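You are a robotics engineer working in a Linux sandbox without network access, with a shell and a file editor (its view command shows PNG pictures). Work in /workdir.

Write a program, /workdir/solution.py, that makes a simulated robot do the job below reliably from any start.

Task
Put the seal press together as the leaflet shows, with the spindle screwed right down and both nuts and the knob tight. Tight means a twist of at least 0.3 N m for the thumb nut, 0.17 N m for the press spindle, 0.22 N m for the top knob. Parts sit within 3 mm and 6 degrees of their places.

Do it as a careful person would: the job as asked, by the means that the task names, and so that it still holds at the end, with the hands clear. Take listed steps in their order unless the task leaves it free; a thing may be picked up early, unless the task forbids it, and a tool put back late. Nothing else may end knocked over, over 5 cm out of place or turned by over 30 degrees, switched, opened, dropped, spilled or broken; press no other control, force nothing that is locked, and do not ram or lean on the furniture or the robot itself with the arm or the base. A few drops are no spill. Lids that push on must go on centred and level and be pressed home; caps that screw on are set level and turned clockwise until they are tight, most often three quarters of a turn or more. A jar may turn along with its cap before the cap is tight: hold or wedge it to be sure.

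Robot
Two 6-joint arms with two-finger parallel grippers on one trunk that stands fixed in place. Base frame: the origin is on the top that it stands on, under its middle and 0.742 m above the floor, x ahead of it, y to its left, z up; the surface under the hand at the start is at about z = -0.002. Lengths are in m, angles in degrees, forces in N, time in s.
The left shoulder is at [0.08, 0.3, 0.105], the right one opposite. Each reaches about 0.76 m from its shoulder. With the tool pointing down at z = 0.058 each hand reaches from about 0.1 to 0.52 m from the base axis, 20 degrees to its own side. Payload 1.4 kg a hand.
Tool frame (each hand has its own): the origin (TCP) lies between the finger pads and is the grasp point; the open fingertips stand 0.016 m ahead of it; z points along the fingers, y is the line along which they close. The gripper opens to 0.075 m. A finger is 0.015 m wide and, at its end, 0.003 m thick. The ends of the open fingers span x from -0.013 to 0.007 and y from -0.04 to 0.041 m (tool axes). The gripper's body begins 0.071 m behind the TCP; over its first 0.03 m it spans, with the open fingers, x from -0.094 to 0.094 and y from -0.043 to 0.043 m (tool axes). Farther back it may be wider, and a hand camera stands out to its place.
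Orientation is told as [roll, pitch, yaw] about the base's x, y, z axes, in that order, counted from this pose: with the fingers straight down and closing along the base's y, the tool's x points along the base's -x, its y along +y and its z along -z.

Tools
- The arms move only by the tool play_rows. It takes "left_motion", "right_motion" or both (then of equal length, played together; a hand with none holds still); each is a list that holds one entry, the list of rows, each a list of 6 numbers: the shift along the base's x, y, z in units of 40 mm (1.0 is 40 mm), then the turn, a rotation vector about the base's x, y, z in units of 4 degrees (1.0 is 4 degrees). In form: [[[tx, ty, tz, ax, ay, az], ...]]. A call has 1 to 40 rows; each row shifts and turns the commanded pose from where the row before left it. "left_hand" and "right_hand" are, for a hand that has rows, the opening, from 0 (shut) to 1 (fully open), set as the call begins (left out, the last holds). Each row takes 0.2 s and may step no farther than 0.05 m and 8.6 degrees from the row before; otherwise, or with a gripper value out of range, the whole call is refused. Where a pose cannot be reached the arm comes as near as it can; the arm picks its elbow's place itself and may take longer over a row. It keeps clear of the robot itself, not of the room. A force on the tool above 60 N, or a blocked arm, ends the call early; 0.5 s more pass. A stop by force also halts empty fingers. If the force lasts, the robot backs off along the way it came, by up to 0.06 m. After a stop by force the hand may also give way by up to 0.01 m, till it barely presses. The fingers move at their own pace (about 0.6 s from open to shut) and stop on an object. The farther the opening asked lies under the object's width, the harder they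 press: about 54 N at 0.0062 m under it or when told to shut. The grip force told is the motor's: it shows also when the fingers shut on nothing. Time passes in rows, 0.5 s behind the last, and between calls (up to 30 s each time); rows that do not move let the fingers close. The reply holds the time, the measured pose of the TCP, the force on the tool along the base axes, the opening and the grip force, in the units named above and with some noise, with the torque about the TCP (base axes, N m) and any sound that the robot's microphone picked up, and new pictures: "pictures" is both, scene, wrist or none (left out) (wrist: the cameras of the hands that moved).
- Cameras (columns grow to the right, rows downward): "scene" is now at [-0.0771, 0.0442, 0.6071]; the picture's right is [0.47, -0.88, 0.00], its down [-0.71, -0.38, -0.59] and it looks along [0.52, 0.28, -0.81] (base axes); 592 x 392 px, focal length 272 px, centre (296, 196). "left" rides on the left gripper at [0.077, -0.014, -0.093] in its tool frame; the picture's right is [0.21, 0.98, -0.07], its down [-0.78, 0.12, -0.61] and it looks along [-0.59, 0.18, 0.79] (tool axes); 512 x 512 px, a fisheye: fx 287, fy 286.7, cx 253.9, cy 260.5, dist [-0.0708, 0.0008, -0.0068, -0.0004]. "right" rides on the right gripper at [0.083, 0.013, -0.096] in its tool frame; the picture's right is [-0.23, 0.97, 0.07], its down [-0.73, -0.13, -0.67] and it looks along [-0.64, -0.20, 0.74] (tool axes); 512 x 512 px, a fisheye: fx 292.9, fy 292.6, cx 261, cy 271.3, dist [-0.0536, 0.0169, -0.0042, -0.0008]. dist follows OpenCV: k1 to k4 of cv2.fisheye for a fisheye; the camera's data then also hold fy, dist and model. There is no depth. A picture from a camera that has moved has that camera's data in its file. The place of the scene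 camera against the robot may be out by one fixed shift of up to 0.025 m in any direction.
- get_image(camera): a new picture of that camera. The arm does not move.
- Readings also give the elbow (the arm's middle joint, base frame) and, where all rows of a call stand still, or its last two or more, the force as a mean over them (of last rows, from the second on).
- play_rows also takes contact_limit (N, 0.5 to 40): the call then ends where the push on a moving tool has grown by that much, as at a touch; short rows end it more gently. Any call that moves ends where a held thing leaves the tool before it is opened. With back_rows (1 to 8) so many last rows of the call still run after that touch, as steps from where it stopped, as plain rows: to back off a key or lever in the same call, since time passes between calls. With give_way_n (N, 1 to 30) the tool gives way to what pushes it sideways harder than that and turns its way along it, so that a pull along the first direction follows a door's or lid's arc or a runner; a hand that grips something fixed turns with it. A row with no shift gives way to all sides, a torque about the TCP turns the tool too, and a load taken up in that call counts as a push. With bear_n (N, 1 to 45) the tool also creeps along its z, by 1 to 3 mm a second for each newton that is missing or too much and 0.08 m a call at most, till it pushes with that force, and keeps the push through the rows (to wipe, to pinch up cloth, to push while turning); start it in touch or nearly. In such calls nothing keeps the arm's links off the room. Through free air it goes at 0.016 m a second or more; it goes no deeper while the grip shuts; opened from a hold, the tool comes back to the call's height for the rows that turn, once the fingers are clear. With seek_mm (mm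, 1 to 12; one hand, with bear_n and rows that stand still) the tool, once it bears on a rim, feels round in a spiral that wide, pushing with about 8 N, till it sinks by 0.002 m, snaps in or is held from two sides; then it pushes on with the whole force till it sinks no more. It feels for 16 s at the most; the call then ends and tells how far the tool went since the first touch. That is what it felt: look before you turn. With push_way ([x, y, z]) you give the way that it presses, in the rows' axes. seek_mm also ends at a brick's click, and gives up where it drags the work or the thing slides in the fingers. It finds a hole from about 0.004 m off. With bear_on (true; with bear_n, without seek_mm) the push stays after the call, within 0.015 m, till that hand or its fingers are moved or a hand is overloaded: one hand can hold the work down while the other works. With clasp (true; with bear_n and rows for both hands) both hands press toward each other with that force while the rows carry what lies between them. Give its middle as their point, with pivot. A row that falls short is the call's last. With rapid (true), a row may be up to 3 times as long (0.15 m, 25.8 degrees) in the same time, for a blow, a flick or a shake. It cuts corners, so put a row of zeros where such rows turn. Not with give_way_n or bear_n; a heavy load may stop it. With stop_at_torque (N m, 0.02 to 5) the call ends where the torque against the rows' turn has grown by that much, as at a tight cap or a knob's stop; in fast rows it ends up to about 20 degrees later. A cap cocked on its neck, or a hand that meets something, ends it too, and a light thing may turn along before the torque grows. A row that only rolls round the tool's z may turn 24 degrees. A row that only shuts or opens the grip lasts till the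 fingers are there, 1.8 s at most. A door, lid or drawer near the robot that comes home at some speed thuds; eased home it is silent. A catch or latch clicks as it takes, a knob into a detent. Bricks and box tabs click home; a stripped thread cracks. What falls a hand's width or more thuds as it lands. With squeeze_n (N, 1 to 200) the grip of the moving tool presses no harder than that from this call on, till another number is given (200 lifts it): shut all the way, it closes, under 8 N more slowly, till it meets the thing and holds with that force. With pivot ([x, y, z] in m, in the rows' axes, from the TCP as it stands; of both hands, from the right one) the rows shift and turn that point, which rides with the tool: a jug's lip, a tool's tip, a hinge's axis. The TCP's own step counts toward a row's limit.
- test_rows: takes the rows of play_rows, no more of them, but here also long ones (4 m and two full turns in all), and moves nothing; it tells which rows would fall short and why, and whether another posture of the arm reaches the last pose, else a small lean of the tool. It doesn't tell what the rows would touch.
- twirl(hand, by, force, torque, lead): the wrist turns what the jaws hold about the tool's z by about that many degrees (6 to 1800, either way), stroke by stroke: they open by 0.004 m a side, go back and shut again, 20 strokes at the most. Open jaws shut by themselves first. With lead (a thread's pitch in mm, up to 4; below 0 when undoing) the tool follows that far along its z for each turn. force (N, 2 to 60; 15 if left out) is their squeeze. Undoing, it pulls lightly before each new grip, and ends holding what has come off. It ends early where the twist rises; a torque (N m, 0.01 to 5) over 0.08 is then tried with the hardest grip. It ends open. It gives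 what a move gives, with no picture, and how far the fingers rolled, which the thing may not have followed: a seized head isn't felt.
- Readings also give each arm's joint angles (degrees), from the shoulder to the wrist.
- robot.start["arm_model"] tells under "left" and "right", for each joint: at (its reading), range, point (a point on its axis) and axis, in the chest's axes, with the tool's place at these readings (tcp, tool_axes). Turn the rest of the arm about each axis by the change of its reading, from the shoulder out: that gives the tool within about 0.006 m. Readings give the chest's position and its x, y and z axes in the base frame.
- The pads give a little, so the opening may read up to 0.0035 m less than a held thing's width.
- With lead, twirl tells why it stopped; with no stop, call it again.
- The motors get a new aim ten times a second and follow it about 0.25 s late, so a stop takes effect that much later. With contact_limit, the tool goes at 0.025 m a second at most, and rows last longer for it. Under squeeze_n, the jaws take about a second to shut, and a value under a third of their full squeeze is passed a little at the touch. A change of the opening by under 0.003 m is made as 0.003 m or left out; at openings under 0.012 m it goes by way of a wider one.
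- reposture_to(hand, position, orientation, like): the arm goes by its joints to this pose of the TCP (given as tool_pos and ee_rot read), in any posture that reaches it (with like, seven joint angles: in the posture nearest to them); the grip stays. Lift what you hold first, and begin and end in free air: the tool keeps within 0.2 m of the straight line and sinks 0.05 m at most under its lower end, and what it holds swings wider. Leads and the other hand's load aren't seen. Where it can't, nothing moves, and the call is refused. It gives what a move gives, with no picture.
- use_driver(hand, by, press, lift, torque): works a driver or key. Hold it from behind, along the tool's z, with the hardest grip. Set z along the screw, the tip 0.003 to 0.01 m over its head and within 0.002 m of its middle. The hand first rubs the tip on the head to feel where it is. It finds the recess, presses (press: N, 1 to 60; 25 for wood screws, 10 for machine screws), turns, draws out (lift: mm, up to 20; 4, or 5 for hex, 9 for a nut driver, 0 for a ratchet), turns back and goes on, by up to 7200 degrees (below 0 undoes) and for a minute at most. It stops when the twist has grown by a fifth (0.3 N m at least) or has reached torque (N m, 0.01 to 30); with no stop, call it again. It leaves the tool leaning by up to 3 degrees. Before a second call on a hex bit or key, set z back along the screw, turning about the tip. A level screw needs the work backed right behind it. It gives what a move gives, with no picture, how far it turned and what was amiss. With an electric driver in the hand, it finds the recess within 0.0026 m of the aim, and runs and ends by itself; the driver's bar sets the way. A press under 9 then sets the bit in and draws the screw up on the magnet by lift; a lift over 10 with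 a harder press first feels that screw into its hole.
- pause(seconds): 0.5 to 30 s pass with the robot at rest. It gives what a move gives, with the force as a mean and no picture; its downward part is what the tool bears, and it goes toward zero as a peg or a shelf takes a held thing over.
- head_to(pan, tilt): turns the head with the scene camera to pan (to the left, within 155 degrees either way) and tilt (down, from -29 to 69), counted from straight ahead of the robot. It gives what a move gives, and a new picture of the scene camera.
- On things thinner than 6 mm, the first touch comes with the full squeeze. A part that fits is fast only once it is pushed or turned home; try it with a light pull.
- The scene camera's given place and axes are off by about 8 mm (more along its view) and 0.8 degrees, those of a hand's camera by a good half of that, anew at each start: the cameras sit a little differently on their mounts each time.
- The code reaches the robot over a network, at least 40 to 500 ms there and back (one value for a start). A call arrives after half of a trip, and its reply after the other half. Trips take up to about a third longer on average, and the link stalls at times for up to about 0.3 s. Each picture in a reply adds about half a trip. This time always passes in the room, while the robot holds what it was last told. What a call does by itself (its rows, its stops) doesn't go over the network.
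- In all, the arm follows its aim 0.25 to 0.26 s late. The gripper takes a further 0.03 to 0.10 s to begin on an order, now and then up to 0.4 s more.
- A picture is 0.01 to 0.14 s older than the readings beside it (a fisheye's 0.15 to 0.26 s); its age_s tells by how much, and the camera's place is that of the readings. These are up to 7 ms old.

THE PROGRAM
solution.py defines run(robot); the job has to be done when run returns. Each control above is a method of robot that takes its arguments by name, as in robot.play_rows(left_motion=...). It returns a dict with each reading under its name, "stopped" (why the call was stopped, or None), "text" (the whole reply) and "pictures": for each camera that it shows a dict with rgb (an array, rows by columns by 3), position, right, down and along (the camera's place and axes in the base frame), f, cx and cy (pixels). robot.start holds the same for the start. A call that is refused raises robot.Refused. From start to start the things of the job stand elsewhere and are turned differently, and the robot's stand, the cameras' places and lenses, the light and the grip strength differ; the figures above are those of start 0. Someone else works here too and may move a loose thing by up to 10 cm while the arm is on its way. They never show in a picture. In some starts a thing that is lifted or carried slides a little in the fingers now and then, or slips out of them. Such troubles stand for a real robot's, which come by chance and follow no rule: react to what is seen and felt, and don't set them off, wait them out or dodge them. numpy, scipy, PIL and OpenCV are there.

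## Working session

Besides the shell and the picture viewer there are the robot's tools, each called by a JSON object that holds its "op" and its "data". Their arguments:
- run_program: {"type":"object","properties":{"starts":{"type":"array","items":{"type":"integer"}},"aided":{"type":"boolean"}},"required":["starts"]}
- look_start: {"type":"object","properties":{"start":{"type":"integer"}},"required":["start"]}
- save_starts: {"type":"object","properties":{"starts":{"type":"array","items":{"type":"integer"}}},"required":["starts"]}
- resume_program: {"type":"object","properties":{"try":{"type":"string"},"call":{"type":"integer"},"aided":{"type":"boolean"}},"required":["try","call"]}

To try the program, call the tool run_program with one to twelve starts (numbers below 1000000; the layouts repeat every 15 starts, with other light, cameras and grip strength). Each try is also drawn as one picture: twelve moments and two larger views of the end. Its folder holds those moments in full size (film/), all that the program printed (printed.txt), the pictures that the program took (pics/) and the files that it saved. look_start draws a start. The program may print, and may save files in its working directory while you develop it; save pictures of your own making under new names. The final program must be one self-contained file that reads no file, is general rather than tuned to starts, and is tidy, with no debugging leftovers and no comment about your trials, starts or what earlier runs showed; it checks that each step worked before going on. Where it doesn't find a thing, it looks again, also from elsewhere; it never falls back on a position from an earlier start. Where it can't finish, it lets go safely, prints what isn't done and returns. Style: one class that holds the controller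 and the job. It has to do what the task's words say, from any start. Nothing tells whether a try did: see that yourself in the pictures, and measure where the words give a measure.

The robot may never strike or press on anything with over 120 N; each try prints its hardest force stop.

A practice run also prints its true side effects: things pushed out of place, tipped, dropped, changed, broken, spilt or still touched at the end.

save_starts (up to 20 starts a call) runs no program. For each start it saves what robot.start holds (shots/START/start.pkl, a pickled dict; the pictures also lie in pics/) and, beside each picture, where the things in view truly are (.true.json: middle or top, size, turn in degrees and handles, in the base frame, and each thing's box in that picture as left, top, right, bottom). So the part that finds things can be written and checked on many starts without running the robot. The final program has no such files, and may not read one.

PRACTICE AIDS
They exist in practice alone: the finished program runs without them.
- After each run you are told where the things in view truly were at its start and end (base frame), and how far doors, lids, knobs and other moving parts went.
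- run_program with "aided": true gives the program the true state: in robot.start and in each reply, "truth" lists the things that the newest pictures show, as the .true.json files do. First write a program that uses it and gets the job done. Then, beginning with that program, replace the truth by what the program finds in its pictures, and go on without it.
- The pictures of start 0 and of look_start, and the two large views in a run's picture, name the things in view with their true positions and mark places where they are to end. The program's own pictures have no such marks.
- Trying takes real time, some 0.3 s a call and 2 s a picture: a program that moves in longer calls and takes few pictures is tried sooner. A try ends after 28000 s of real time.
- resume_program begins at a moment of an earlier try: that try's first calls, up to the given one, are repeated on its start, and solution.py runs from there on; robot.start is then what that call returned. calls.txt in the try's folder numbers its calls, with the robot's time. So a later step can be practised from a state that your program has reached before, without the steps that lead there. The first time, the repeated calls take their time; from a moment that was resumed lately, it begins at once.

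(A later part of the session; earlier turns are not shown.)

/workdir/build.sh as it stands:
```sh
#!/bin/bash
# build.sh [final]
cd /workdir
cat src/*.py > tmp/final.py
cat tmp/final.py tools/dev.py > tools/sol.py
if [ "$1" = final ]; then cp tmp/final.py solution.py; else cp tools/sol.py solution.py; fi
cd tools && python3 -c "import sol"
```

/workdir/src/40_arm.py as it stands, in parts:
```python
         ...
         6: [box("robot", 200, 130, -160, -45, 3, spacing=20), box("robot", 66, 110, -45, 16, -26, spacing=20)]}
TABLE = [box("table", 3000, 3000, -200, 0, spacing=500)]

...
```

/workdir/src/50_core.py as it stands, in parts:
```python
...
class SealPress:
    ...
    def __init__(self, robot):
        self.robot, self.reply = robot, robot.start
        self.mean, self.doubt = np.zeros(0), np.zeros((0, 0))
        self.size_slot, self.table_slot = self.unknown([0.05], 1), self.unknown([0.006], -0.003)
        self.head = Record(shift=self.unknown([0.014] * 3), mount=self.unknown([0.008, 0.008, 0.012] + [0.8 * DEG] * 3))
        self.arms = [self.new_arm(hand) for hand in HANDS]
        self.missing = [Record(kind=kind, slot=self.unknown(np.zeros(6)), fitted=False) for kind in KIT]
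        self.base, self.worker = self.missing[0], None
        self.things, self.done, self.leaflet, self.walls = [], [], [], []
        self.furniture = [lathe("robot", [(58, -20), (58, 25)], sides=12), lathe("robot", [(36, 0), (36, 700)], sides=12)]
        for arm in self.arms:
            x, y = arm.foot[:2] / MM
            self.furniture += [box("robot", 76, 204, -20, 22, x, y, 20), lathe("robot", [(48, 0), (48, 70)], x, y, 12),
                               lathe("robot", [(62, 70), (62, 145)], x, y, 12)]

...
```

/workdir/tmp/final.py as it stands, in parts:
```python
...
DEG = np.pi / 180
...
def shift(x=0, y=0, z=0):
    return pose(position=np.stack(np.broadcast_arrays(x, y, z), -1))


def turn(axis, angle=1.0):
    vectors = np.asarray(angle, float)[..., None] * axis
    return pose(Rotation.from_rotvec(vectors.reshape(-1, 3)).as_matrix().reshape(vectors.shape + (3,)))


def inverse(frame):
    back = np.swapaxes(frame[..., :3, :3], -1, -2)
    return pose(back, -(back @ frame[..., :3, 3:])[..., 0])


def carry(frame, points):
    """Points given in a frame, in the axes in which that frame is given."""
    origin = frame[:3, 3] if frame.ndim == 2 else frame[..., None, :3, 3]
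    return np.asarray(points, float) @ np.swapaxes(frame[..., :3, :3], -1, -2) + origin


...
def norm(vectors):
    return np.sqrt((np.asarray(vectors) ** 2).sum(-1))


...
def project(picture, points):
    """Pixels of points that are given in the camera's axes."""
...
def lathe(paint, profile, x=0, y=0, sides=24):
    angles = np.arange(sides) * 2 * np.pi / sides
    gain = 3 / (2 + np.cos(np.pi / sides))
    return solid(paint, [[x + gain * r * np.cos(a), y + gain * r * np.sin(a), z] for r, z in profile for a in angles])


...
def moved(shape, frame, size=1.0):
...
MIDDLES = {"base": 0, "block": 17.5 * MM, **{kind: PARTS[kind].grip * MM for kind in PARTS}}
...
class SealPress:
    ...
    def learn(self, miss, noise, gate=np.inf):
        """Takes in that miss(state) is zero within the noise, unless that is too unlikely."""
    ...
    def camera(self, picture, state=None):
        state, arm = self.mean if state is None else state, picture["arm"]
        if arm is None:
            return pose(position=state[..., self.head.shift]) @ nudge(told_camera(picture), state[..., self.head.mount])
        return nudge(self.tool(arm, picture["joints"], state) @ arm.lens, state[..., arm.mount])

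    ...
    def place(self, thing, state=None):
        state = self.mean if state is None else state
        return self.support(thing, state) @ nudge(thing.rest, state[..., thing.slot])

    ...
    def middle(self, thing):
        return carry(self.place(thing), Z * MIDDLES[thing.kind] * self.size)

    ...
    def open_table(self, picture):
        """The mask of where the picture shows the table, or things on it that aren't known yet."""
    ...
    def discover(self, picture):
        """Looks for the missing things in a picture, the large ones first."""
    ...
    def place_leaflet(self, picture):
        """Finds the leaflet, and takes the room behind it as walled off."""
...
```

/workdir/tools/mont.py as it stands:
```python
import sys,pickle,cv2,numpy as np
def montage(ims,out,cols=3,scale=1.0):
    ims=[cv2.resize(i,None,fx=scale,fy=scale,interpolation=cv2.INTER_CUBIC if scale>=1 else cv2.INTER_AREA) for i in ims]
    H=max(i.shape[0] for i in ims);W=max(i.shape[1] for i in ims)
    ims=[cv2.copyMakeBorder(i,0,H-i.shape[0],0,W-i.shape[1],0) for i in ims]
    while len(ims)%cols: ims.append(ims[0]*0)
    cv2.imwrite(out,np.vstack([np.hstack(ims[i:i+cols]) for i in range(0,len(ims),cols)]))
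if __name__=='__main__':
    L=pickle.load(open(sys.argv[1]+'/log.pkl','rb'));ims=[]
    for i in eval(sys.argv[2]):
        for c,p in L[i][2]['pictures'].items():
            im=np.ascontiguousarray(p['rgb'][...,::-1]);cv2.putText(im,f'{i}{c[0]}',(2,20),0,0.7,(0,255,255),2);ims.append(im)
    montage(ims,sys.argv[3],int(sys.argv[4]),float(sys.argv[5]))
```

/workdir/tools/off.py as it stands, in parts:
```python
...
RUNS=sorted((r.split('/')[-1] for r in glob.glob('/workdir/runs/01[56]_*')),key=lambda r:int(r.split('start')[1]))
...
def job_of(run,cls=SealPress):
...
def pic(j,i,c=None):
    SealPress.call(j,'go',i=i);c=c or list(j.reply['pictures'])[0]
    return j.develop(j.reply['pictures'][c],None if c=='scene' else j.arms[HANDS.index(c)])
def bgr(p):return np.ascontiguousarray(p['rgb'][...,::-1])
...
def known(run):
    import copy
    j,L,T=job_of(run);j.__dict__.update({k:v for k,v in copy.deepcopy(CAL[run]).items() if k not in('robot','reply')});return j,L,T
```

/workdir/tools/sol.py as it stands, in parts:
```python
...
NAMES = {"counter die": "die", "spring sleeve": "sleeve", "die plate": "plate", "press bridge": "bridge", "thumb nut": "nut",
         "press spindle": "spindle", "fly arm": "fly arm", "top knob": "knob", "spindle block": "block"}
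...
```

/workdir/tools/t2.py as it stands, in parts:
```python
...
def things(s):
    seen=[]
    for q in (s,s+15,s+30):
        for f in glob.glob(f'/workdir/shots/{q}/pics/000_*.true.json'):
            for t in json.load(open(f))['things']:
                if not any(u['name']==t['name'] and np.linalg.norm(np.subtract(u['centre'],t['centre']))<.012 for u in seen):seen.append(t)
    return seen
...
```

```bash
cd /workdir; cat tools/dev.py tools/off.py tools/f1.py tools/mock.py tools/show.py tools/lg.sh tools/d2.py
```

```text
# ================================================================ development only
import glob, json, os, pickle, sys, time, traceback
np.set_printoptions(suppress=True, linewidth=200, precision=2)
NAMES = {"counter die": "die", "spring sleeve": "sleeve", "die plate": "plate", "press bridge": "bridge", "thumb nut": "nut",
         "press spindle": "spindle", "fly arm": "fly arm", "top knob": "knob", "spindle block": "block"}
U6 = np.array([MM] * 3 + [DEG] * 3)


class Dev(SealPress):
    out, log, depth = None, [], 0

    def say(self, *a):
        text = " ".join(map(str, a))
        text = text if "\n" in text else " ".join(text.replace("[ ", "[").replace(" ]", "]").replace(", ", " ").split()).replace("[ ", "[")
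        print(f"[{len(Dev.log)} {self.reply.get('time', 0):.0f}s]" + " " * Dev.depth, text, file=Dev.out or sys.stdout, flush=True)

    def call(self, name, **k):
        super().call(name, **k)
        r = self.reply
        Dev.log.append((name, k, r))
        if r["stopped"]:
            self.say("STOPPED", name, r["stopped"])
        extra = [l for l in r["text"].split("\n") if l.split(":")[0] not in self.robot.start["text"] and "joints allow" not in l and "mean force" not in l and l != r["stopped"] and "stops so far" not in l]
        if extra:
            self.say("TEXT", extra)
        if os.path.exists("/workdir/STOP"):
            raise KeyboardInterrupt

    def truth_of(self, thing):
        T = [t for t in self.reply.get("truth") or [] if NAMES.get(t["name"]) == thing.kind]
        if not T:
            return ""
        top = max(p.corners[:, 2].max() for p in SHAPES[thing.kind]) * self.size
        c = carry(self.place(thing), [0, 0, top / 2])
        t = min(T, key=lambda t: norm(t["centre"] - c))
        return f"err {((c - t['centre']) / MM).round(1)} true {t['centre']} yaw {t['yaw']} tilt {t['tilt']}"

    def match(self, picture, shape, view, free, around=()):
        self.last_prior = view(self.mean)
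        self.last_fit = super().match(picture, shape, view, free, around)
        return self.last_fit

    def sight_fingers(self, picture):
        super().sight_fingers(picture)
        self.say("fingers", self.last_fit and round(self.last_fit.score, 2), round(self.surprise), self.mean[picture["arm"].mount] / U6)

    def sight(self, thing, picture, *a, **k):
        self.surprise, self.last_fit = -1, None
        ok = super().sight(thing, picture, *a, **k)
        f = self.last_fit
        if f is not None:
            held = any(a.held is thing for a in self.arms)
            self.reply.setdefault("fits", []).append(dict(kind=thing.kind, ok=ok, frame=f.frame, prior=self.last_prior, score=f.score, pixels=f.pixels,
                                                          support=f.support / f.length, held=held, size=self.size, fitted=thing.fitted,
                                                          camera=picture["arm"].hand if picture["arm"] else "scene", eye=self.camera(picture),
                                                          free=cv2.imencode(".png", picture["free"])[1],
                                                          around=[(o.kind, rescaled(inverse(self.place(thing)) @ self.place(o), 1 / self.size)) for o in self.things if o is not thing]))
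            self.say("see", thing.kind, "held" * held, "OK" if ok else "no", f"sc {f.score:.2f} sh {f.shown:.2f} len {f.length.sum():.0f} d {norm(f.frame[:3, 3]):.2f} chi {self.surprise:.0f}",
                     (gap(self.last_prior, f.frame) / U6).round(1), self.truth_of(thing))
        return ok

    def status(self, thing, label=""):
        arm = self.worker
        T = inverse(self.place(self.base)) @ self.place(thing)
        self.say(label, f"w {arm.width / MM:.1f} F {self.reply[arm.hand + '_force']} M {self.reply[arm.hand + '_ft_torque']}",
                 f"part {(T[:3, 3] / self.mm).round(1)} lag {((arm.aim - arm.joints) / DEG).round(1)} roll {arm.joints[5] / DEG:.0f}", self.truth_of(thing).split("true")[-1])

    def report(self):
        m = self.mean
        B = self.place(self.base)
        self.say("k", round(self.size, 4), "table", m[self.table_slot] / MM, "base", B[:3, 3] / MM, round(heading(B[:, 0]) / DEG, 2))
        for a in self.arms:
            if a.trained:
                self.say(a.hand, "off", m[a.offset] / DEG, "shift", m[a.shift] / MM, "give", m[a.give][1:5] / DEG, "play", m[a.play] / DEG, "mount", m[a.mount] / U6)

    def mark(self, label):
        state = {k: v for k, v in self.__dict__.items() if k not in ("robot", "reply", "last_fit")}
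        key = (self.reply["time"], self.reply["left_tool_pos"], self.reply["right_tool_pos"])
        pickle.dump((key, state), open(f"mark_{len(Dev.log):04d}_{label}.pkl", "wb"))
        self.say("=== MARK", label, f"cpu {time.process_time():.0f} wall {time.time() - Dev.t0:.0f}")

    def resume(self):
        r = self.robot.start
        best = []
        for p in glob.glob("/workdir/runs/*/mark_*.pkl"):
            key, state = pickle.load(open(p, "rb"))
            best.append((abs(key[0] - r["time"]) * 1e-4 + norm(np.r_[key[1], key[2]] - np.r_[r["left_tool_pos"], r["right_tool_pos"]]), p))
        e, p = min(best)
        self.say("resumed", p, e)
        self.__dict__.update(pickle.load(open(p, "rb"))[1])
        return p

    def step(self, kind, x):
        self.mark(kind.replace(" ", ""))
        self.report()
        if len(self.done) >= OPT.get("steps", 99):
            raise KeyboardInterrupt
        return super().step(kind, x)

    def survey(self):
        if not OPT.get("cheat"):
            return super().survey()
        s = int(os.getcwd().split("start")[-1].split("_")[0]) % 15
        seen = {}
        for q in (s, s + 15):
            for c in ("scene", "left", "right"):
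                for t in json.load(open(f"/workdir/shots/{q}/pics/000_{c}.true.json"))["things"]:
                    if not any(u["name"] == t["name"] and norm(np.subtract(u["centre"], t["centre"])) < 0.01 for u in seen.values()):
                        seen[len(seen)] = t
        W = pickle.load(open("/workdir/tmp/bases.pkl", "rb"))[s]
        self.base = self.new_thing("base", shift(W[0, 3], W[1, 3], -0.003) @ turn(Z, heading(W[:, 0])), (20, 20, 0, 0, 0, 3))
        self.sight(self.base, self.develop(self.reply["pictures"]["scene"]))
        for t in seen.values():
            if t["name"] == "leaflet":
                l, w, h = np.array(t["size"]) / MM
                F = shift(*t["centre"][:2]) @ turn(Z, t["yaw"] * DEG)
                self.furniture += moved([box("x", l, w, 0, h, spacing=50), box("x", 3000, 100, 0, 1000, 0, w / 2 + 55, 500)], F)
            else:
                P = shift(*t["centre"][:2], -0.003 + (0.0055 if t["name"] == "press spindle" else 0)) @ turn(Z, t["yaw"] * DEG)
                self.new_thing(NAMES[t["name"]], P, (4, 4, 0.3, 0.3, 0.3, 3))
        self.worker = min(self.arms, key=lambda arm: norm(arm.foot - W[:3, 3]))
        other, = (a for a in self.arms if a is not self.worker)
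        self.travel(other, np.array([np.sign(other.foot[1]) * 30, -25, 118, 80, 0, 0]) * DEG)
        self.train(self.worker)


def traced(name):
    inner = getattr(Dev, name)

    def outer(self, *a, **k):
        def short(v):
            if isinstance(v, Record):
                return getattr(v, "hand", None) or getattr(v, "kind", "rec")
            if isinstance(v, np.ndarray):
                return str((v[:3, 3] / MM).round(1)) if v.shape == (4, 4) else str((v / DEG).round()) if v.shape == (6,) else str(v.round(3)) if v.size < 6 else f"arr{v.shape}"
            if isinstance(v, (list, tuple)):
                return "(" + ",".join(map(short, v[:4])) + ")"
            return "pic" if isinstance(v, dict) else f"{v:.4f}" if isinstance(v, float) else "fn" if callable(v) else str(v)
        self.say(">", name, *map(short, a), *(f"{n}={short(v)}" for n, v in k.items()))
        Dev.depth += 1
        try:
            result = inner(self, *a, **k)
        finally:
            Dev.depth -= 1
        arm = next((v for v in a if isinstance(v, Record) and hasattr(v, "hand")), self.worker)
        info = ""
        if arm:
            info = f"w {arm.width / MM:.1f} F {self.reply[arm.hand + '_force']} M {self.reply[arm.hand + '_ft_torque']} tcp {(self.tool(arm)[:3, 3] / MM).round(1)}"
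            if arm.held:
                T = inverse(self.place(self.base)) @ self.place(arm.held)
                info += f" part {(T[:3, 3] / self.mm).round(1)} tilt {(T[:2, 2] / DEG).round(1)} yaw {heading(T[:, 0]) / DEG:.1f}"
        thing = arm and (arm.held or next((v for v in a if isinstance(v, Record) and hasattr(v, "kind")), None))
        self.say("<", name, short(result), info, self.truth_of(thing).split("true")[-1] if thing else "")
        return result
    setattr(Dev, name, outer)


OPT = {}
exec(open("/workdir/tools/opt.py").read())
for _name in OPT.get("trace", "").split():
    if hasattr(Dev, _name):
        traced(_name)


def run(robot):
    Dev.out, Dev.t0 = open("dev.txt", "w"), time.time()
    job = Dev.__new__(Dev)
    job.robot, job.reply = robot, robot.start
    try:
        if robot.start["time"] > 1:
            job.resume()
        else:
            job.__init__(robot)
        if "experiment" in OPT:
            OPT["experiment"](job)
        else:
            job.work()
    except BaseException:
        job.say(traceback.format_exc())
        print(traceback.format_exc()[-300:])
    job.mark("end")
    for name, k, r in [("start", {}, robot.start)] + Dev.log:
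        for p in r["pictures"].values():
            if "rgb" in p:
                p["png"] = cv2.imencode(".png", p.pop("rgb"))[1]
    pickle.dump([("start", {}, robot.start)] + Dev.log, open("log.pkl", "wb"))
# offline harness over logged survey runs
from sol import *
import sol
from show import load,rgb
from mont import montage
RUNS=sorted((r.split('/')[-1] for r in glob.glob('/workdir/runs/01[56]_*')),key=lambda r:int(r.split('start')[1]))
class Stub:
    def __init__(s,L):
        s.L=L
        for n,k,r in L:
            for p in r['pictures'].values():rgb(p)
        s.start=L[0][2]
    def go(s,i):return s.L[i][2]
def job_of(run,cls=SealPress):
    L=load(run) if isinstance(run,str) else [('start',{},pickle.load(open(f'/workdir/shots/{run}/start.pkl','rb')))]
    if not isinstance(run,str):
        L[0][2]['truth']=[t for c in('scene','left','right') for t in json.load(open(f'/workdir/shots/{run}/pics/000_{c}.true.json'))['things']]
    j=cls(Stub(L));T=[]
    for n,k,r in L:
        for t in r.get('truth') or []:
            if not any(u['name']==t['name'] and norm(np.subtract(u['centre'],t['centre']))<.01 for u in T):T.append(t)
    return j,L,T
def pic(j,i,c=None):
    SealPress.call(j,'go',i=i);c=c or list(j.reply['pictures'])[0]
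    return j.develop(j.reply['pictures'][c],None if c=='scene' else j.arms[HANDS.index(c)])
def bgr(p):return np.ascontiguousarray(p['rgb'][...,::-1])
def cheat_base(j,s,p):
    W=pickle.load(open("/workdir/tmp/bases.pkl","rb"))[s%15]
    j.base=j.new_thing("base",shift(W[0,3],W[1,3],j.mean[j.table_slot][0])@turn(Z,heading(W[:,0])),(20,20,0,0,0,3));return j.sight(j.base,p)
def true_pose(t,k):
    kind=NAMES[t['name']];top=max(p.corners[:,2].max() for p in SHAPES[kind])*k
    return kind,shift(*t['centre'])@turn(Z,t['yaw']*DEG)@shift(z=-top/2)
def calibrated(run,ids=(0,6,5,7)):
    j,L,T=job_of(run);s=int(str(run).split('start')[-1]);P=[pic(j,i,'scene') for i in ids]
    k=max([t for t in T if t['name'] in('die plate','press bridge')][0]['size'])/.156
    z=np.median([t['centre'][2]-t['size'][2]/2 for t in T if t['name'] in('counter die','spring sleeve','thumb nut')])
    j.learn(lambda st:np.concatenate([st[...,j.size_slot]-k,st[...,j.table_slot]-z],-1),np.eye(2)*1e-8)
    cheat_base(j,s,P[0])
    for t in T:
        if t['name'] in NAMES and t['tilt']<10:j.new_thing(*true_pose(t,k),(.3,.3,.3,.1,.1,.3))
    for p in P:
        for t in sorted(j.things,key=lambda t:norm(j.middle(t)-j.middle(j.base))):j.sight(t,p)
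    return j,L,T
CAL=pickle.load(open('/workdir/tmp/cal.pkl','rb'))
def known(run):
    import copy
    j,L,T=job_of(run);j.__dict__.update({k:v for k,v in copy.deepcopy(CAL[run]).items() if k not in('robot','reply')});return j,L,T
# detector on single pictures: true and false candidates
from off import *
class D(SealPress):
    def judge(s,thing,*a):
        s.verdict=None;m,P=super().judge(thing,*a)
        if s.verdict:
            f,c=s.verdict;mid=carry(P,Z*MIDDLES[thing.kind]);face=round(np.arccos(P[2,2].clip(-1,1))/DEG)
            d,t=min(((norm((mid-t['centre'])[:2]),t) for t in s.T),key=lambda x:x[0])
            s.rows.append(dict(kind=thing.kind,face=face,m=m,sc=f.score,col=c,sh=f.shown,len=f.length.sum(),d=d,near=NAMES.get(t['name'],t['name']),
                ok=d<.035 and NAMES.get(t['name'],t['name'])==thing.kind and (abs(t['tilt']-face)<20 or thing.kind=='block'),px=f.pixels.mean(0),tag=s.tag))
        return m,P
rows=[];ims=[]
for run in RUNS:
    j,L,T=job_of(run,D);j.rows=rows;B=SealPress.place(known(run)[0],CAL[run]['base']) if 0 else None
    k=known(run)[0];B=k.place(k.base);j.T=T+[dict(name='base',centre=B[:3,3],tilt=0)];j.tag=(run,6)
    t0=time.time();p=pic(j,6);rest=j.missing[1:];j.missing=j.missing[:1];j.discover(p);j.missing=rest
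    if not j.things:print(run,'NO BASE');continue
    j.learn(lambda st:np.concatenate([j.place(j.base,st)[...,:3,3]-B[:3,3],st[...,j.size_slot]-k.size],-1),np.eye(4)*.002**2)
    j.place_leaflet(p);j.discover(p)
    bad=[(t.kind,j.middle(t).round(2)) for t in j.things[1:] if not any(NAMES.get(u['name'])==t.kind and norm((j.middle(t)-u['centre'])[:2])<.03 and (abs(u['tilt']-np.arccos(j.place(t)[2,2].clip(-1,1))/DEG)<20 or t.kind=='block') for u in T)]
    print(run,'missing',[t.kind for t in j.missing],'bad',bad,'%.1fs'%(time.time()-t0),flush=True)
pickle.dump(rows,open('../tmp/rows.pkl','wb'))
# dry run without physics or pictures: catches coding errors and shows planning results
import sys,os,pickle,copy
from sol import *
import sol
class Mock:
    class Refused(Exception):pass
    def __init__(s,n):
        s.start=pickle.load(open(f'/workdir/shots/{n}/start.pkl','rb'));s.T={h:told_tool(s.start,h) for h in HANDS};s.w={h:.075 for h in HANDS};s.t=0;s.job=None
    def play_rows(s,**k):
        for h in HANDS:
            for r in k.get(h+'_motion',[[]])[0]:
                r=np.array(r);assert k.get('rapid') or norm(r[:3])<=1.25 and norm(r[3:])<=2.15
                s.T[h]=pose(turn(r[3:]*4*DEG)[:3,:3]@s.T[h][:3,:3],s.T[h][:3,3]+r[:3]*.04);s.t+=.2
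            if h+'_hand' in k:
                s.w[h]=k[h+'_hand']*.075
                if s.w[h]==0:
                    a=s.job.arms[HANDS.index(h)];t=min((t for t in s.job.things if t.kind in PARTS),key=lambda t:norm(s.job.place(t)[:3,3]+[0,0,PARTS[t.kind].grip*MM]-s.job.tool(a)[:3,3]));s.w[h]=PARTS[t.kind].width*s.job.mm-.001
        s.t+=.7;r=dict(s.start,time=s.t)
        for h in HANDS:
            r[h+'_tool_pos']=s.T[h][:3,3].tolist();r[h+'_ee_rot']=Rotation.from_matrix((s.T[h]@DOWN)[:3,:3]).as_euler('xyz',degrees=True).tolist();r[h+'_grip_width']=s.w[h]
        return r
class Blind(Dev):
    def sight(s,*a,**k):return True
    def sight_fingers(s,p):pass
    def mark(s,l):s.say('MARK',l,time.process_time())
if __name__=='__main__':
    n=int(sys.argv[1]);os.makedirs(f'/tmp/m_start{n}',exist_ok=True);os.chdir(f'/tmp/m_start{n}')
    m=Mock(n);j=m.job=Blind(m);OPT['cheat']=True;j.work()
# show.py run "[ids]" [zoom=1] [crop x,y,w,h or -] [cols] [overlay=1]
import sys,pickle,cv2,numpy as np,glob
from mont import montage
def load(run):
    L=pickle.load(open(glob.glob(f'/workdir/runs/{run}*/log.pkl')[0] if not glob.glob(f'/workdir/runs/{run}/log.pkl') else f'/workdir/runs/{run}/log.pkl','rb'))
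    return L
def rgb(p):
    if 'rgb' not in p:p['rgb']=cv2.imdecode(p['png'],1)
    return p['rgb']
def draw(r,c,z=1,box=None,overlay=True):
    p=r['pictures'][c];im=np.ascontiguousarray(rgb(p)[...,::-1]);x,y,w,h=box or (0,0,im.shape[1],im.shape[0])
    im=cv2.resize(im[y:y+h,x:x+w],None,fx=z,fy=z,interpolation=cv2.INTER_CUBIC);im=(255*(im/255.)**0.75).astype(np.uint8)
    for f in r.get('fits',[]) if overlay else []:
        if f['camera']!=c:continue
        for uv,s in zip(f['pixels'],f['support']):
            u,v=((uv-[x,y]+.5)*z-.5).round().astype(int);cv2.circle(im,(int(u),int(v)),int(z>1.5),(0,255,0) if s>.5 and f['ok'] else (0,255,255) if s>.5 else (255,0,255),-1)
    return im
if __name__=='__main__':
    a=sys.argv+[None]*6;L=load(a[1]);ims=[]
    for i in eval(a[2]):
        for c in L[i][2]['pictures']:
            im=draw(L[i][2],c,float(a[3] or 1),eval(a[4]) if a[4] and a[4]!='-' else None,a[6]!='0');cv2.putText(im,f'{i}{c[0]}',(2,20),0,0.7,(0,255,255),2);ims.append(im)
    montage(ims,'/workdir/tmp/a.png',int(a[5] or 3))
#!/bin/bash
# lg.sh run from to [grep -v pattern] [width]
awk -v a=$2 -v b=$3 '{n=substr($1,2)+0} n>=a && n<=b' /workdir/runs/$1/dev.txt | grep -v " > \|stops so far" | grep -Ev "${4:-see }" | sed 's/ tcp \[[^]]*\]//; s/ None//; s/; the commanded.*//' | cut -c1-${5:-170}
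from sol import *
import sys
run=sys.argv[1];a,b=map(int,sys.argv[2:4])
L=pickle.load(open(f'../runs/{run}/log.pkl','rb'))
for i in range(a,min(b,len(L))):
    n,k,r=L[i];h=[h for h in HANDS if h+'_motion' in k]
    if not h: continue
    h=h[0];R=np.array(k[h+'_motion'][0]);d=R[:,:3].sum(0)*40
    m=(np.array(r[h+'_tool_pos'])-L[i-1][2][h+'_tool_pos'])/MM
    print(i,f"{r['time']-L[i-1][2]['time']:.1f}s",len(R),'cmd',d.round(1),round(R[:,5].sum()*4),'got',m.round(1),'F',r[h+'_force'],'M',r[h+'_ft_torque'],'w',r[h+'_grip_width'],k.get(h+'_hand',''),'pic'*('pictures' in k),'yaw',r[h+'_ee_rot'][2],[(t['yaw']) for t in r.get('truth') or [] if norm(np.subtract(t['centre'],r[h+'_tool_pos']))<.04 and t['name'] in('thumb nut','press spindle','top knob')])
```

```bash
cd /workdir/tools; cat > g1.py <<'E'
from off import *
ims=[]
for run in RUNS[:2]:
    j,L,T=known(run)
    for i in (5,6,7):
        p=pic(j,i,'scene');print(i,j.camera(p)[:3,3]);ims.append(bgr(p))
montage(ims,'/workdir/tmp/a.png',3)
E
python3 g1.py; ls ../runs/015_start0 ../runs/015_start0/film
```

```text
5 [-0.11 -0.08  0.58]
6 [-0.07 -0.01  0.58]
7 [-0.11  0.06  0.58]
5 [-0.1  -0.06  0.61]
6 [-0.08 -0.    0.61]
7 [-0.11  0.06  0.61]
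../runs/015_start0:
calls.txt
dev.txt
film
film.png
log.pkl
mark_0019_end.pkl
pics
printed.txt
solution.py

../runs/015_start0/film:
00_0s.png
01_5s.png
02_8s.png
03_10s.png
04_12s.png
05_18s.png
06_21s.png
07_23s.png
08_31s.png
09_34s.png
10_37s.png
11_37s.png
```

View /workdir/tmp/a.png

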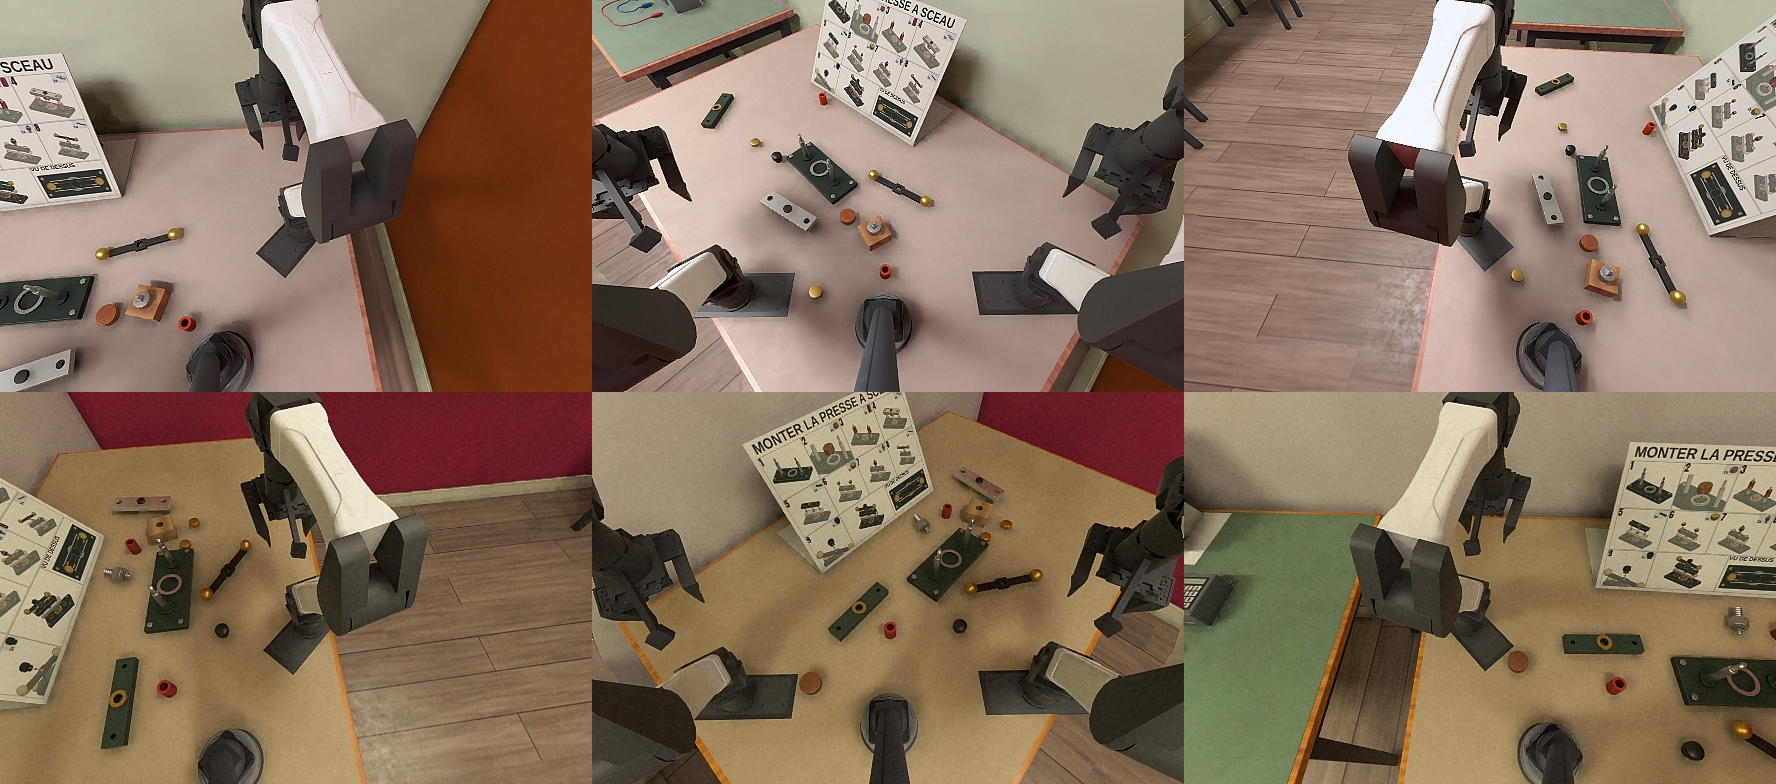

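```bash
cd /workdir/tools; python3 -c "
import cv2
from mont import montage
ims=[cv2.imread(f'../runs/015_start{s}/film/03_10s.png') for s in (0,2,9,12)]
print(ims[0].shape)
montage(ims,'/workdir/tmp/a.png',2)"
```

```text
(400, 640, 3)[ WARN:0@0.016] global loadsave.cpp:275 findDecoder imread_('../runs/015_start2/film/03_10s.png'): can't open/read file: check file path/integrity
[ WARN:0@0.022] global loadsave.cpp:275 findDecoder imread_('../runs/015_start12/film/03_10s.png'): can't open/read file: check file path/integrity
Traceback (most recent call last):
  File "<string>", line 6, in <module>
    montage(ims,'/workdir/tmp/a.png',2)
    ~~~~~~~^^^^^^^^^^^^^^^^^^^^^^^^^^^^
  File "/workdir/tools/mont.py", line 3, in montage
    ims=[cv2.resize(i,None,fx=scale,fy=scale,interpolation=cv2.INTER_CUBIC if scale>=1 else cv2.INTER_AREA) for i in ims]
         ~~~~~~~~~~^^^^^^^^^^^^^^^^^^^^^^^^^^^^^^^^^^^^^^^^^^^^^^^^^^^^^^^^^^^^^^^^^^^^^^^^^^^^^^^^^^^^^^^^
cv2.error: OpenCV(4.12.0) /io/opencv/modules/imgproc/src/resize.cpp:4208: error: (-215:Assertion failed) !ssize.empty() in function 'resize'
```

View /workdir/tmp/a.png

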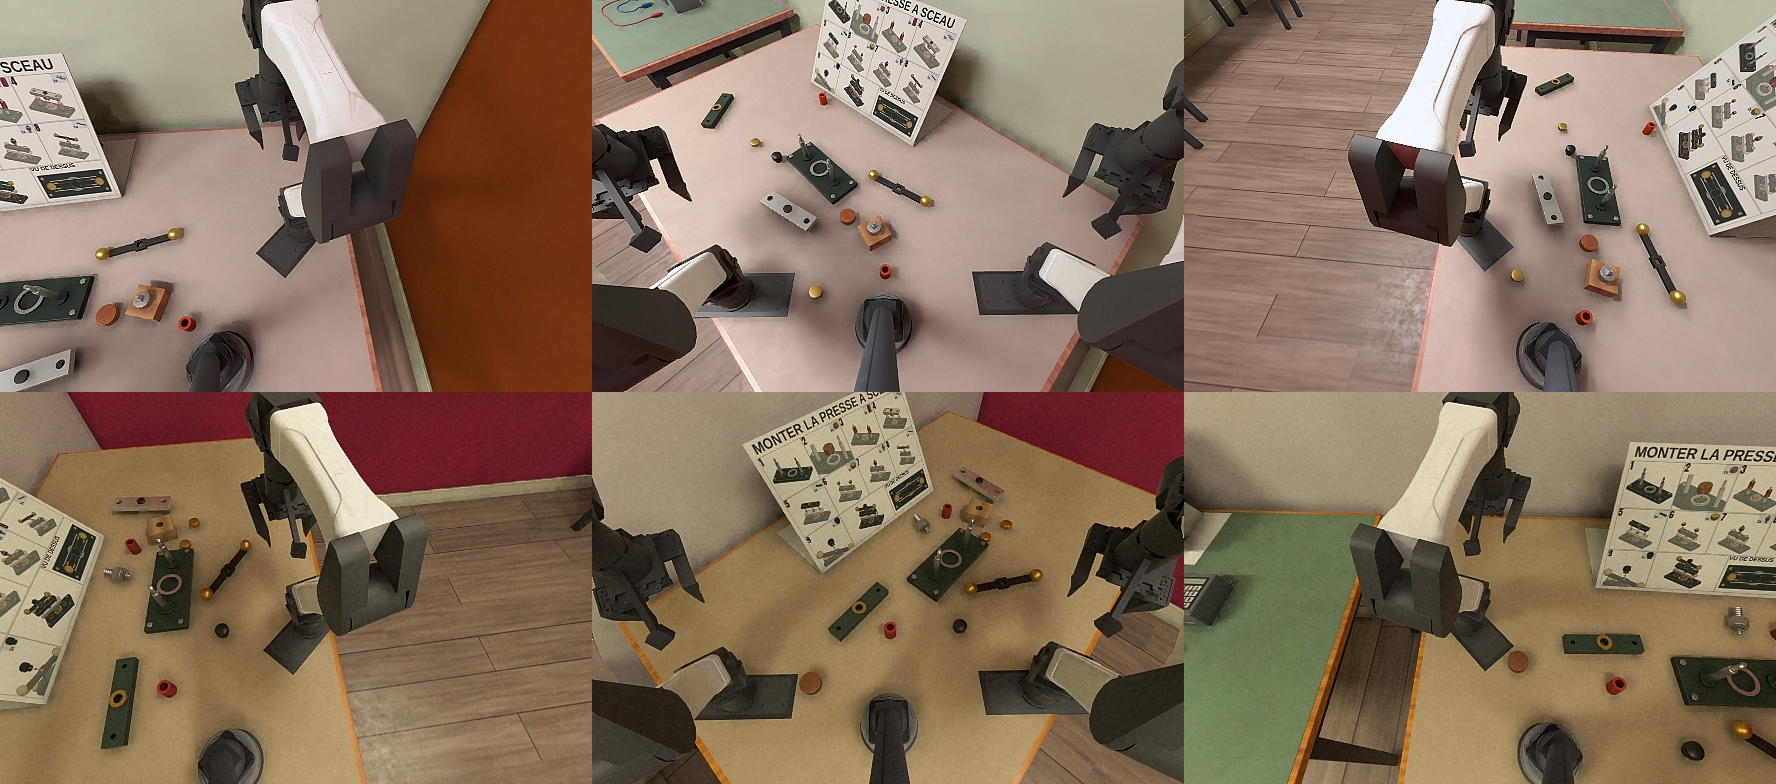

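```bash
cd /workdir/tools; python3 -c "
import cv2,glob
from mont import montage
ims=[cv2.imread(glob.glob(f'../runs/015_start{s}/film/03_*')[0]) for s in (0,2,9,12)]
montage(ims,'/workdir/tmp/a.png',2)"
```

```text
(no output)
```

View /workdir/tmp/a.png

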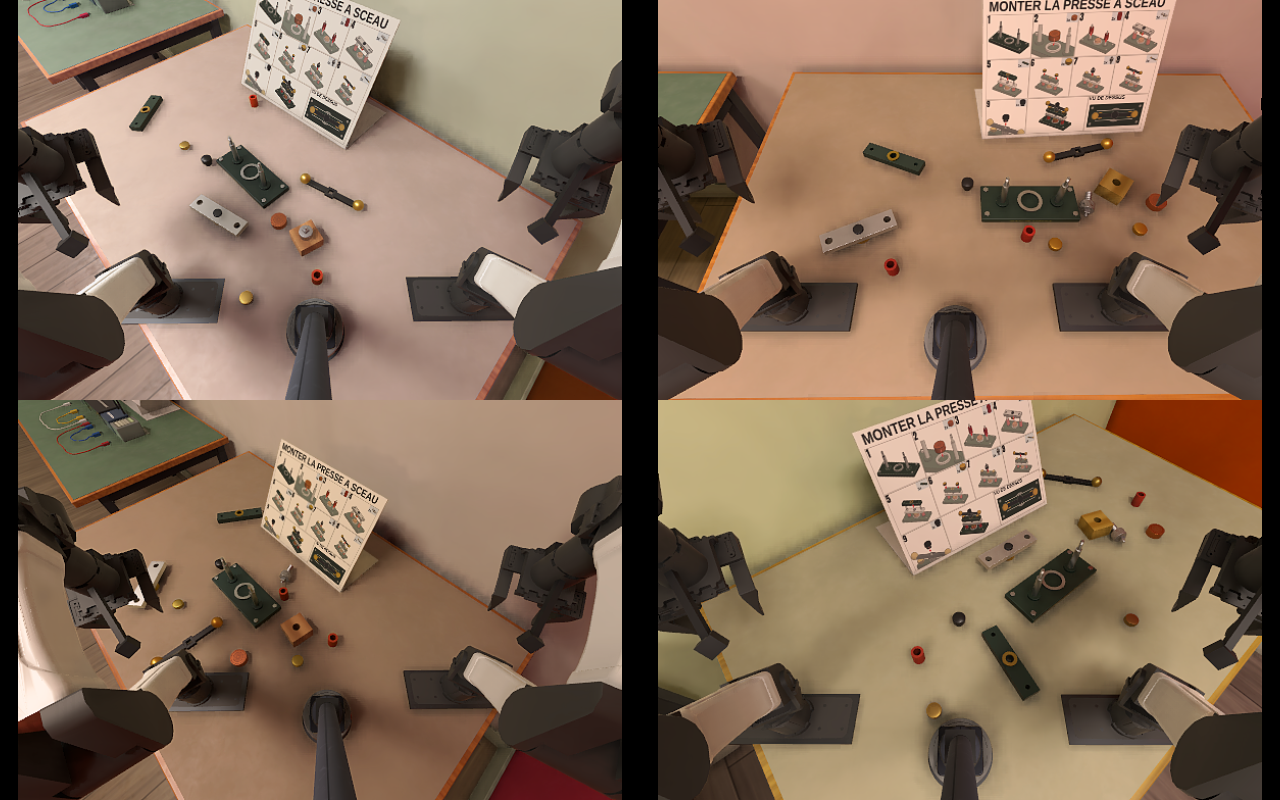

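```bash
cd /workdir; python3 - <<'E'
import re
p='src/50_core.py';s=open(p).read()
s=s.replace('''        self.furniture = [lathe("robot", [(58, -20), (58, 25)], sides=12), lathe("robot", [(36, 0), (36, 700)], sides=12)]
''','''        self.furniture = list(NECK)
''')
open(p,'w').write(s)
p='src/40_arm.py';s=open(p).read()
s=s.replace('''TABLE = [''','''NECK = [lathe("robot", [(58, -20), (58, 25)], sides=12), lathe("robot", [(36, 0), (36, 110)], sides=12),
        *moved([lathe("robot", [(26, 0), (26, 450)], sides=12)], shift(z=0.08) @ turn(Y, -19 * DEG))]
TABLE = [''')
open(p,'w').write(s)
E
./build.sh; cd tools; timeout 550 python3 f1.py
```

```text
015_start0 missing ['sleeve'] bad [('plate', array([0.78, 0.66, 0.02])), ('spindle', array([0.73, 0.75, 0.01])), ('nut', array([0.06, 0.14, 0.  ]))] 6.2s
015_start1 missing [] bad [('nut', array([ 0.47, -0.28,  0.01]))] 6.3s
015_start2 missing ['plate', 'die', 'knob'] bad [('nut', array([ 0.18, -0.21, -0.  ])), ('nut', array([0.6 , 0.67, 0.  ]))] 6.3s
015_start3 missing ['spindle', 'sleeve'] bad [('knob', array([ 0.51, -0.61,  0.01])), ('nut', array([-0.11,  0.24,  0.01]))] 5.7s
015_start5 missing ['spindle'] bad [('nut', array([ 0.4 , -0.15,  0.01])), ('nut', array([ 0.36, -0.29,  0.  ]))] 6.2s
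015_start6 missing ['bridge', 'plate', 'spindle', 'die'] bad [('nut', array([ 0.13, -0.02, -0.  ]))] 5.3s
015_start7 missing ['sleeve', 'sleeve'] bad [('nut', array([ 0.3, -0.2,  0. ]))] 5.3s
015_start8 missing ['spindle'] bad [('nut', array([ 0.36, -0.27,  0.01]))] 5.0s
015_start9 missing ['fly arm', 'knob'] bad [('plate', array([0.77, 0.71, 0.01])), ('nut', array([0.13, 0.07, 0.01]))] 4.9s
015_start10 NO BASE
015_start11 missing [] bad [('nut', array([0.19, 0.06, 0.01]))] 5.6s
015_start12 missing [] bad [('nut', array([0.07, 0.05, 0.  ]))] 5.5s
016_start13 missing ['bridge', 'plate', 'block', 'die', 'sleeve'] bad [('fly arm', array([0.13, 0.05, 0.01])), ('spindle', array([0.26, 0.13, 0.01])), ('sleeve', array([ 0.19, -0.3 ,  0.02])), ('knob', array([-0.08,  0.04,  0.02])), ('nut', array([-0.02, -0.16,  0.  ])), ('nut', array([ 0.06, -0.16,  0.  ]))] 4.0s
016_start14 missing ['plate'] bad [('bridge', array([0.85, 0.55, 0.01])), ('knob', array([0.71, 0.69, 0.01])), ('nut', array([0.07, 0.13, 0.01]))] 4.7s
```

```bash
cd /workdir/tools; cat > f1.py <<'E'
# detector on single pictures: true and false candidates
from off import *
class D(SealPress):
    def judge(s,thing,*a):
        s.verdict=None;m,P=super().judge(thing,*a)
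        if s.verdict:
            f,c=s.verdict;mid=carry(P,Z*MIDDLES[thing.kind]);face=round(np.arccos(P[2,2].clip(-1,1))/DEG)
            d,t=min(((norm((mid-t['centre'])[:2])+.02*(NAMES.get(t['name'],t['name'])!=thing.kind),t) for t in s.T),key=lambda x:x[0])
            s.rows.append(dict(kind=thing.kind,face=face,m=m,sc=f.score,col=c,sh=f.shown,len=f.length.sum(),d=d,near=NAMES.get(t['name'],t['name']),tilt=t['tilt'],
                ok=d<.02 and NAMES.get(t['name'],t['name'])==thing.kind and (abs(t['tilt']-face)<20 or thing.kind=='block'),px=f.pixels.mean(0),tag=s.tag))
        return m,P
def overlay(j,p,free,z=1.5):
    im=bgr(p).copy();im[free==0]=im[free==0]*.55;im=cv2.resize(im,None,fx=z,fy=z,interpolation=cv2.INTER_CUBIC)
    for t in j.things:
        u,v=(project(p,carry(inverse(j.camera(p)),j.middle(t)))*z).astype(int).clip(-999,2999);face=round(np.arccos(j.place(t)[2,2].clip(-1,1))/DEG/90)*90
        cv2.circle(im,(int(u),int(v)),2,(0,255,0),-1);cv2.putText(im,t.kind[:3]+(str(face) if face else ''),(int(u)+8,int(v)-8),0,.45,(255,0,0),1)
    return im
def wrong(j,T):
    return [(t.kind,j.middle(t).round(2).tolist(),round(np.arccos(j.place(t)[2,2].clip(-1,1))/DEG)) for t in j.things[1:] if not any(NAMES.get(u['name'])==t.kind and norm((j.middle(t)-u['centre'])[:2])<.03 and (abs(u['tilt']-np.arccos(j.place(t)[2,2].clip(-1,1))/DEG)<20 or t.kind=='block') for u in T)]
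if __name__=='__main__':
  rows=[];ims=[]
  for run in RUNS:
    j,L,T=job_of(run,D);j.rows=rows
    k=known(run)[0];B=k.place(k.base);j.T=T+[dict(name='base',centre=B[:3,3],tilt=0)];j.tag=(run,6)
    t0=time.time();p=pic(j,6);rest=j.missing[1:];j.missing=j.missing[:1];j.discover(p);j.missing=rest
    if not j.things:print(run,'NO BASE');ims.append(overlay(j,p,j.open_table(p)));continue
    j.learn(lambda st:np.concatenate([j.place(j.base,st)[...,:3,3]-B[:3,3],st[...,j.size_slot]-k.size],-1),np.eye(4)*.002**2)
    j.place_leaflet(p);free=j.open_table(p);j.discover(p);ims.append(overlay(j,p,free))
    print(run,'missing',[t.kind for t in j.missing],'bad',wrong(j,T),'%.1fs'%(time.time()-t0),flush=True)
  pickle.dump(rows,open('../tmp/rows.pkl','wb'))
  for n in range(0,14,4):montage(ims[n:n+4],f'/workdir/tmp/a{n//4}.png',2)
E
timeout 550 python3 f1.py >/dev/null
```

```text
(no output)
```

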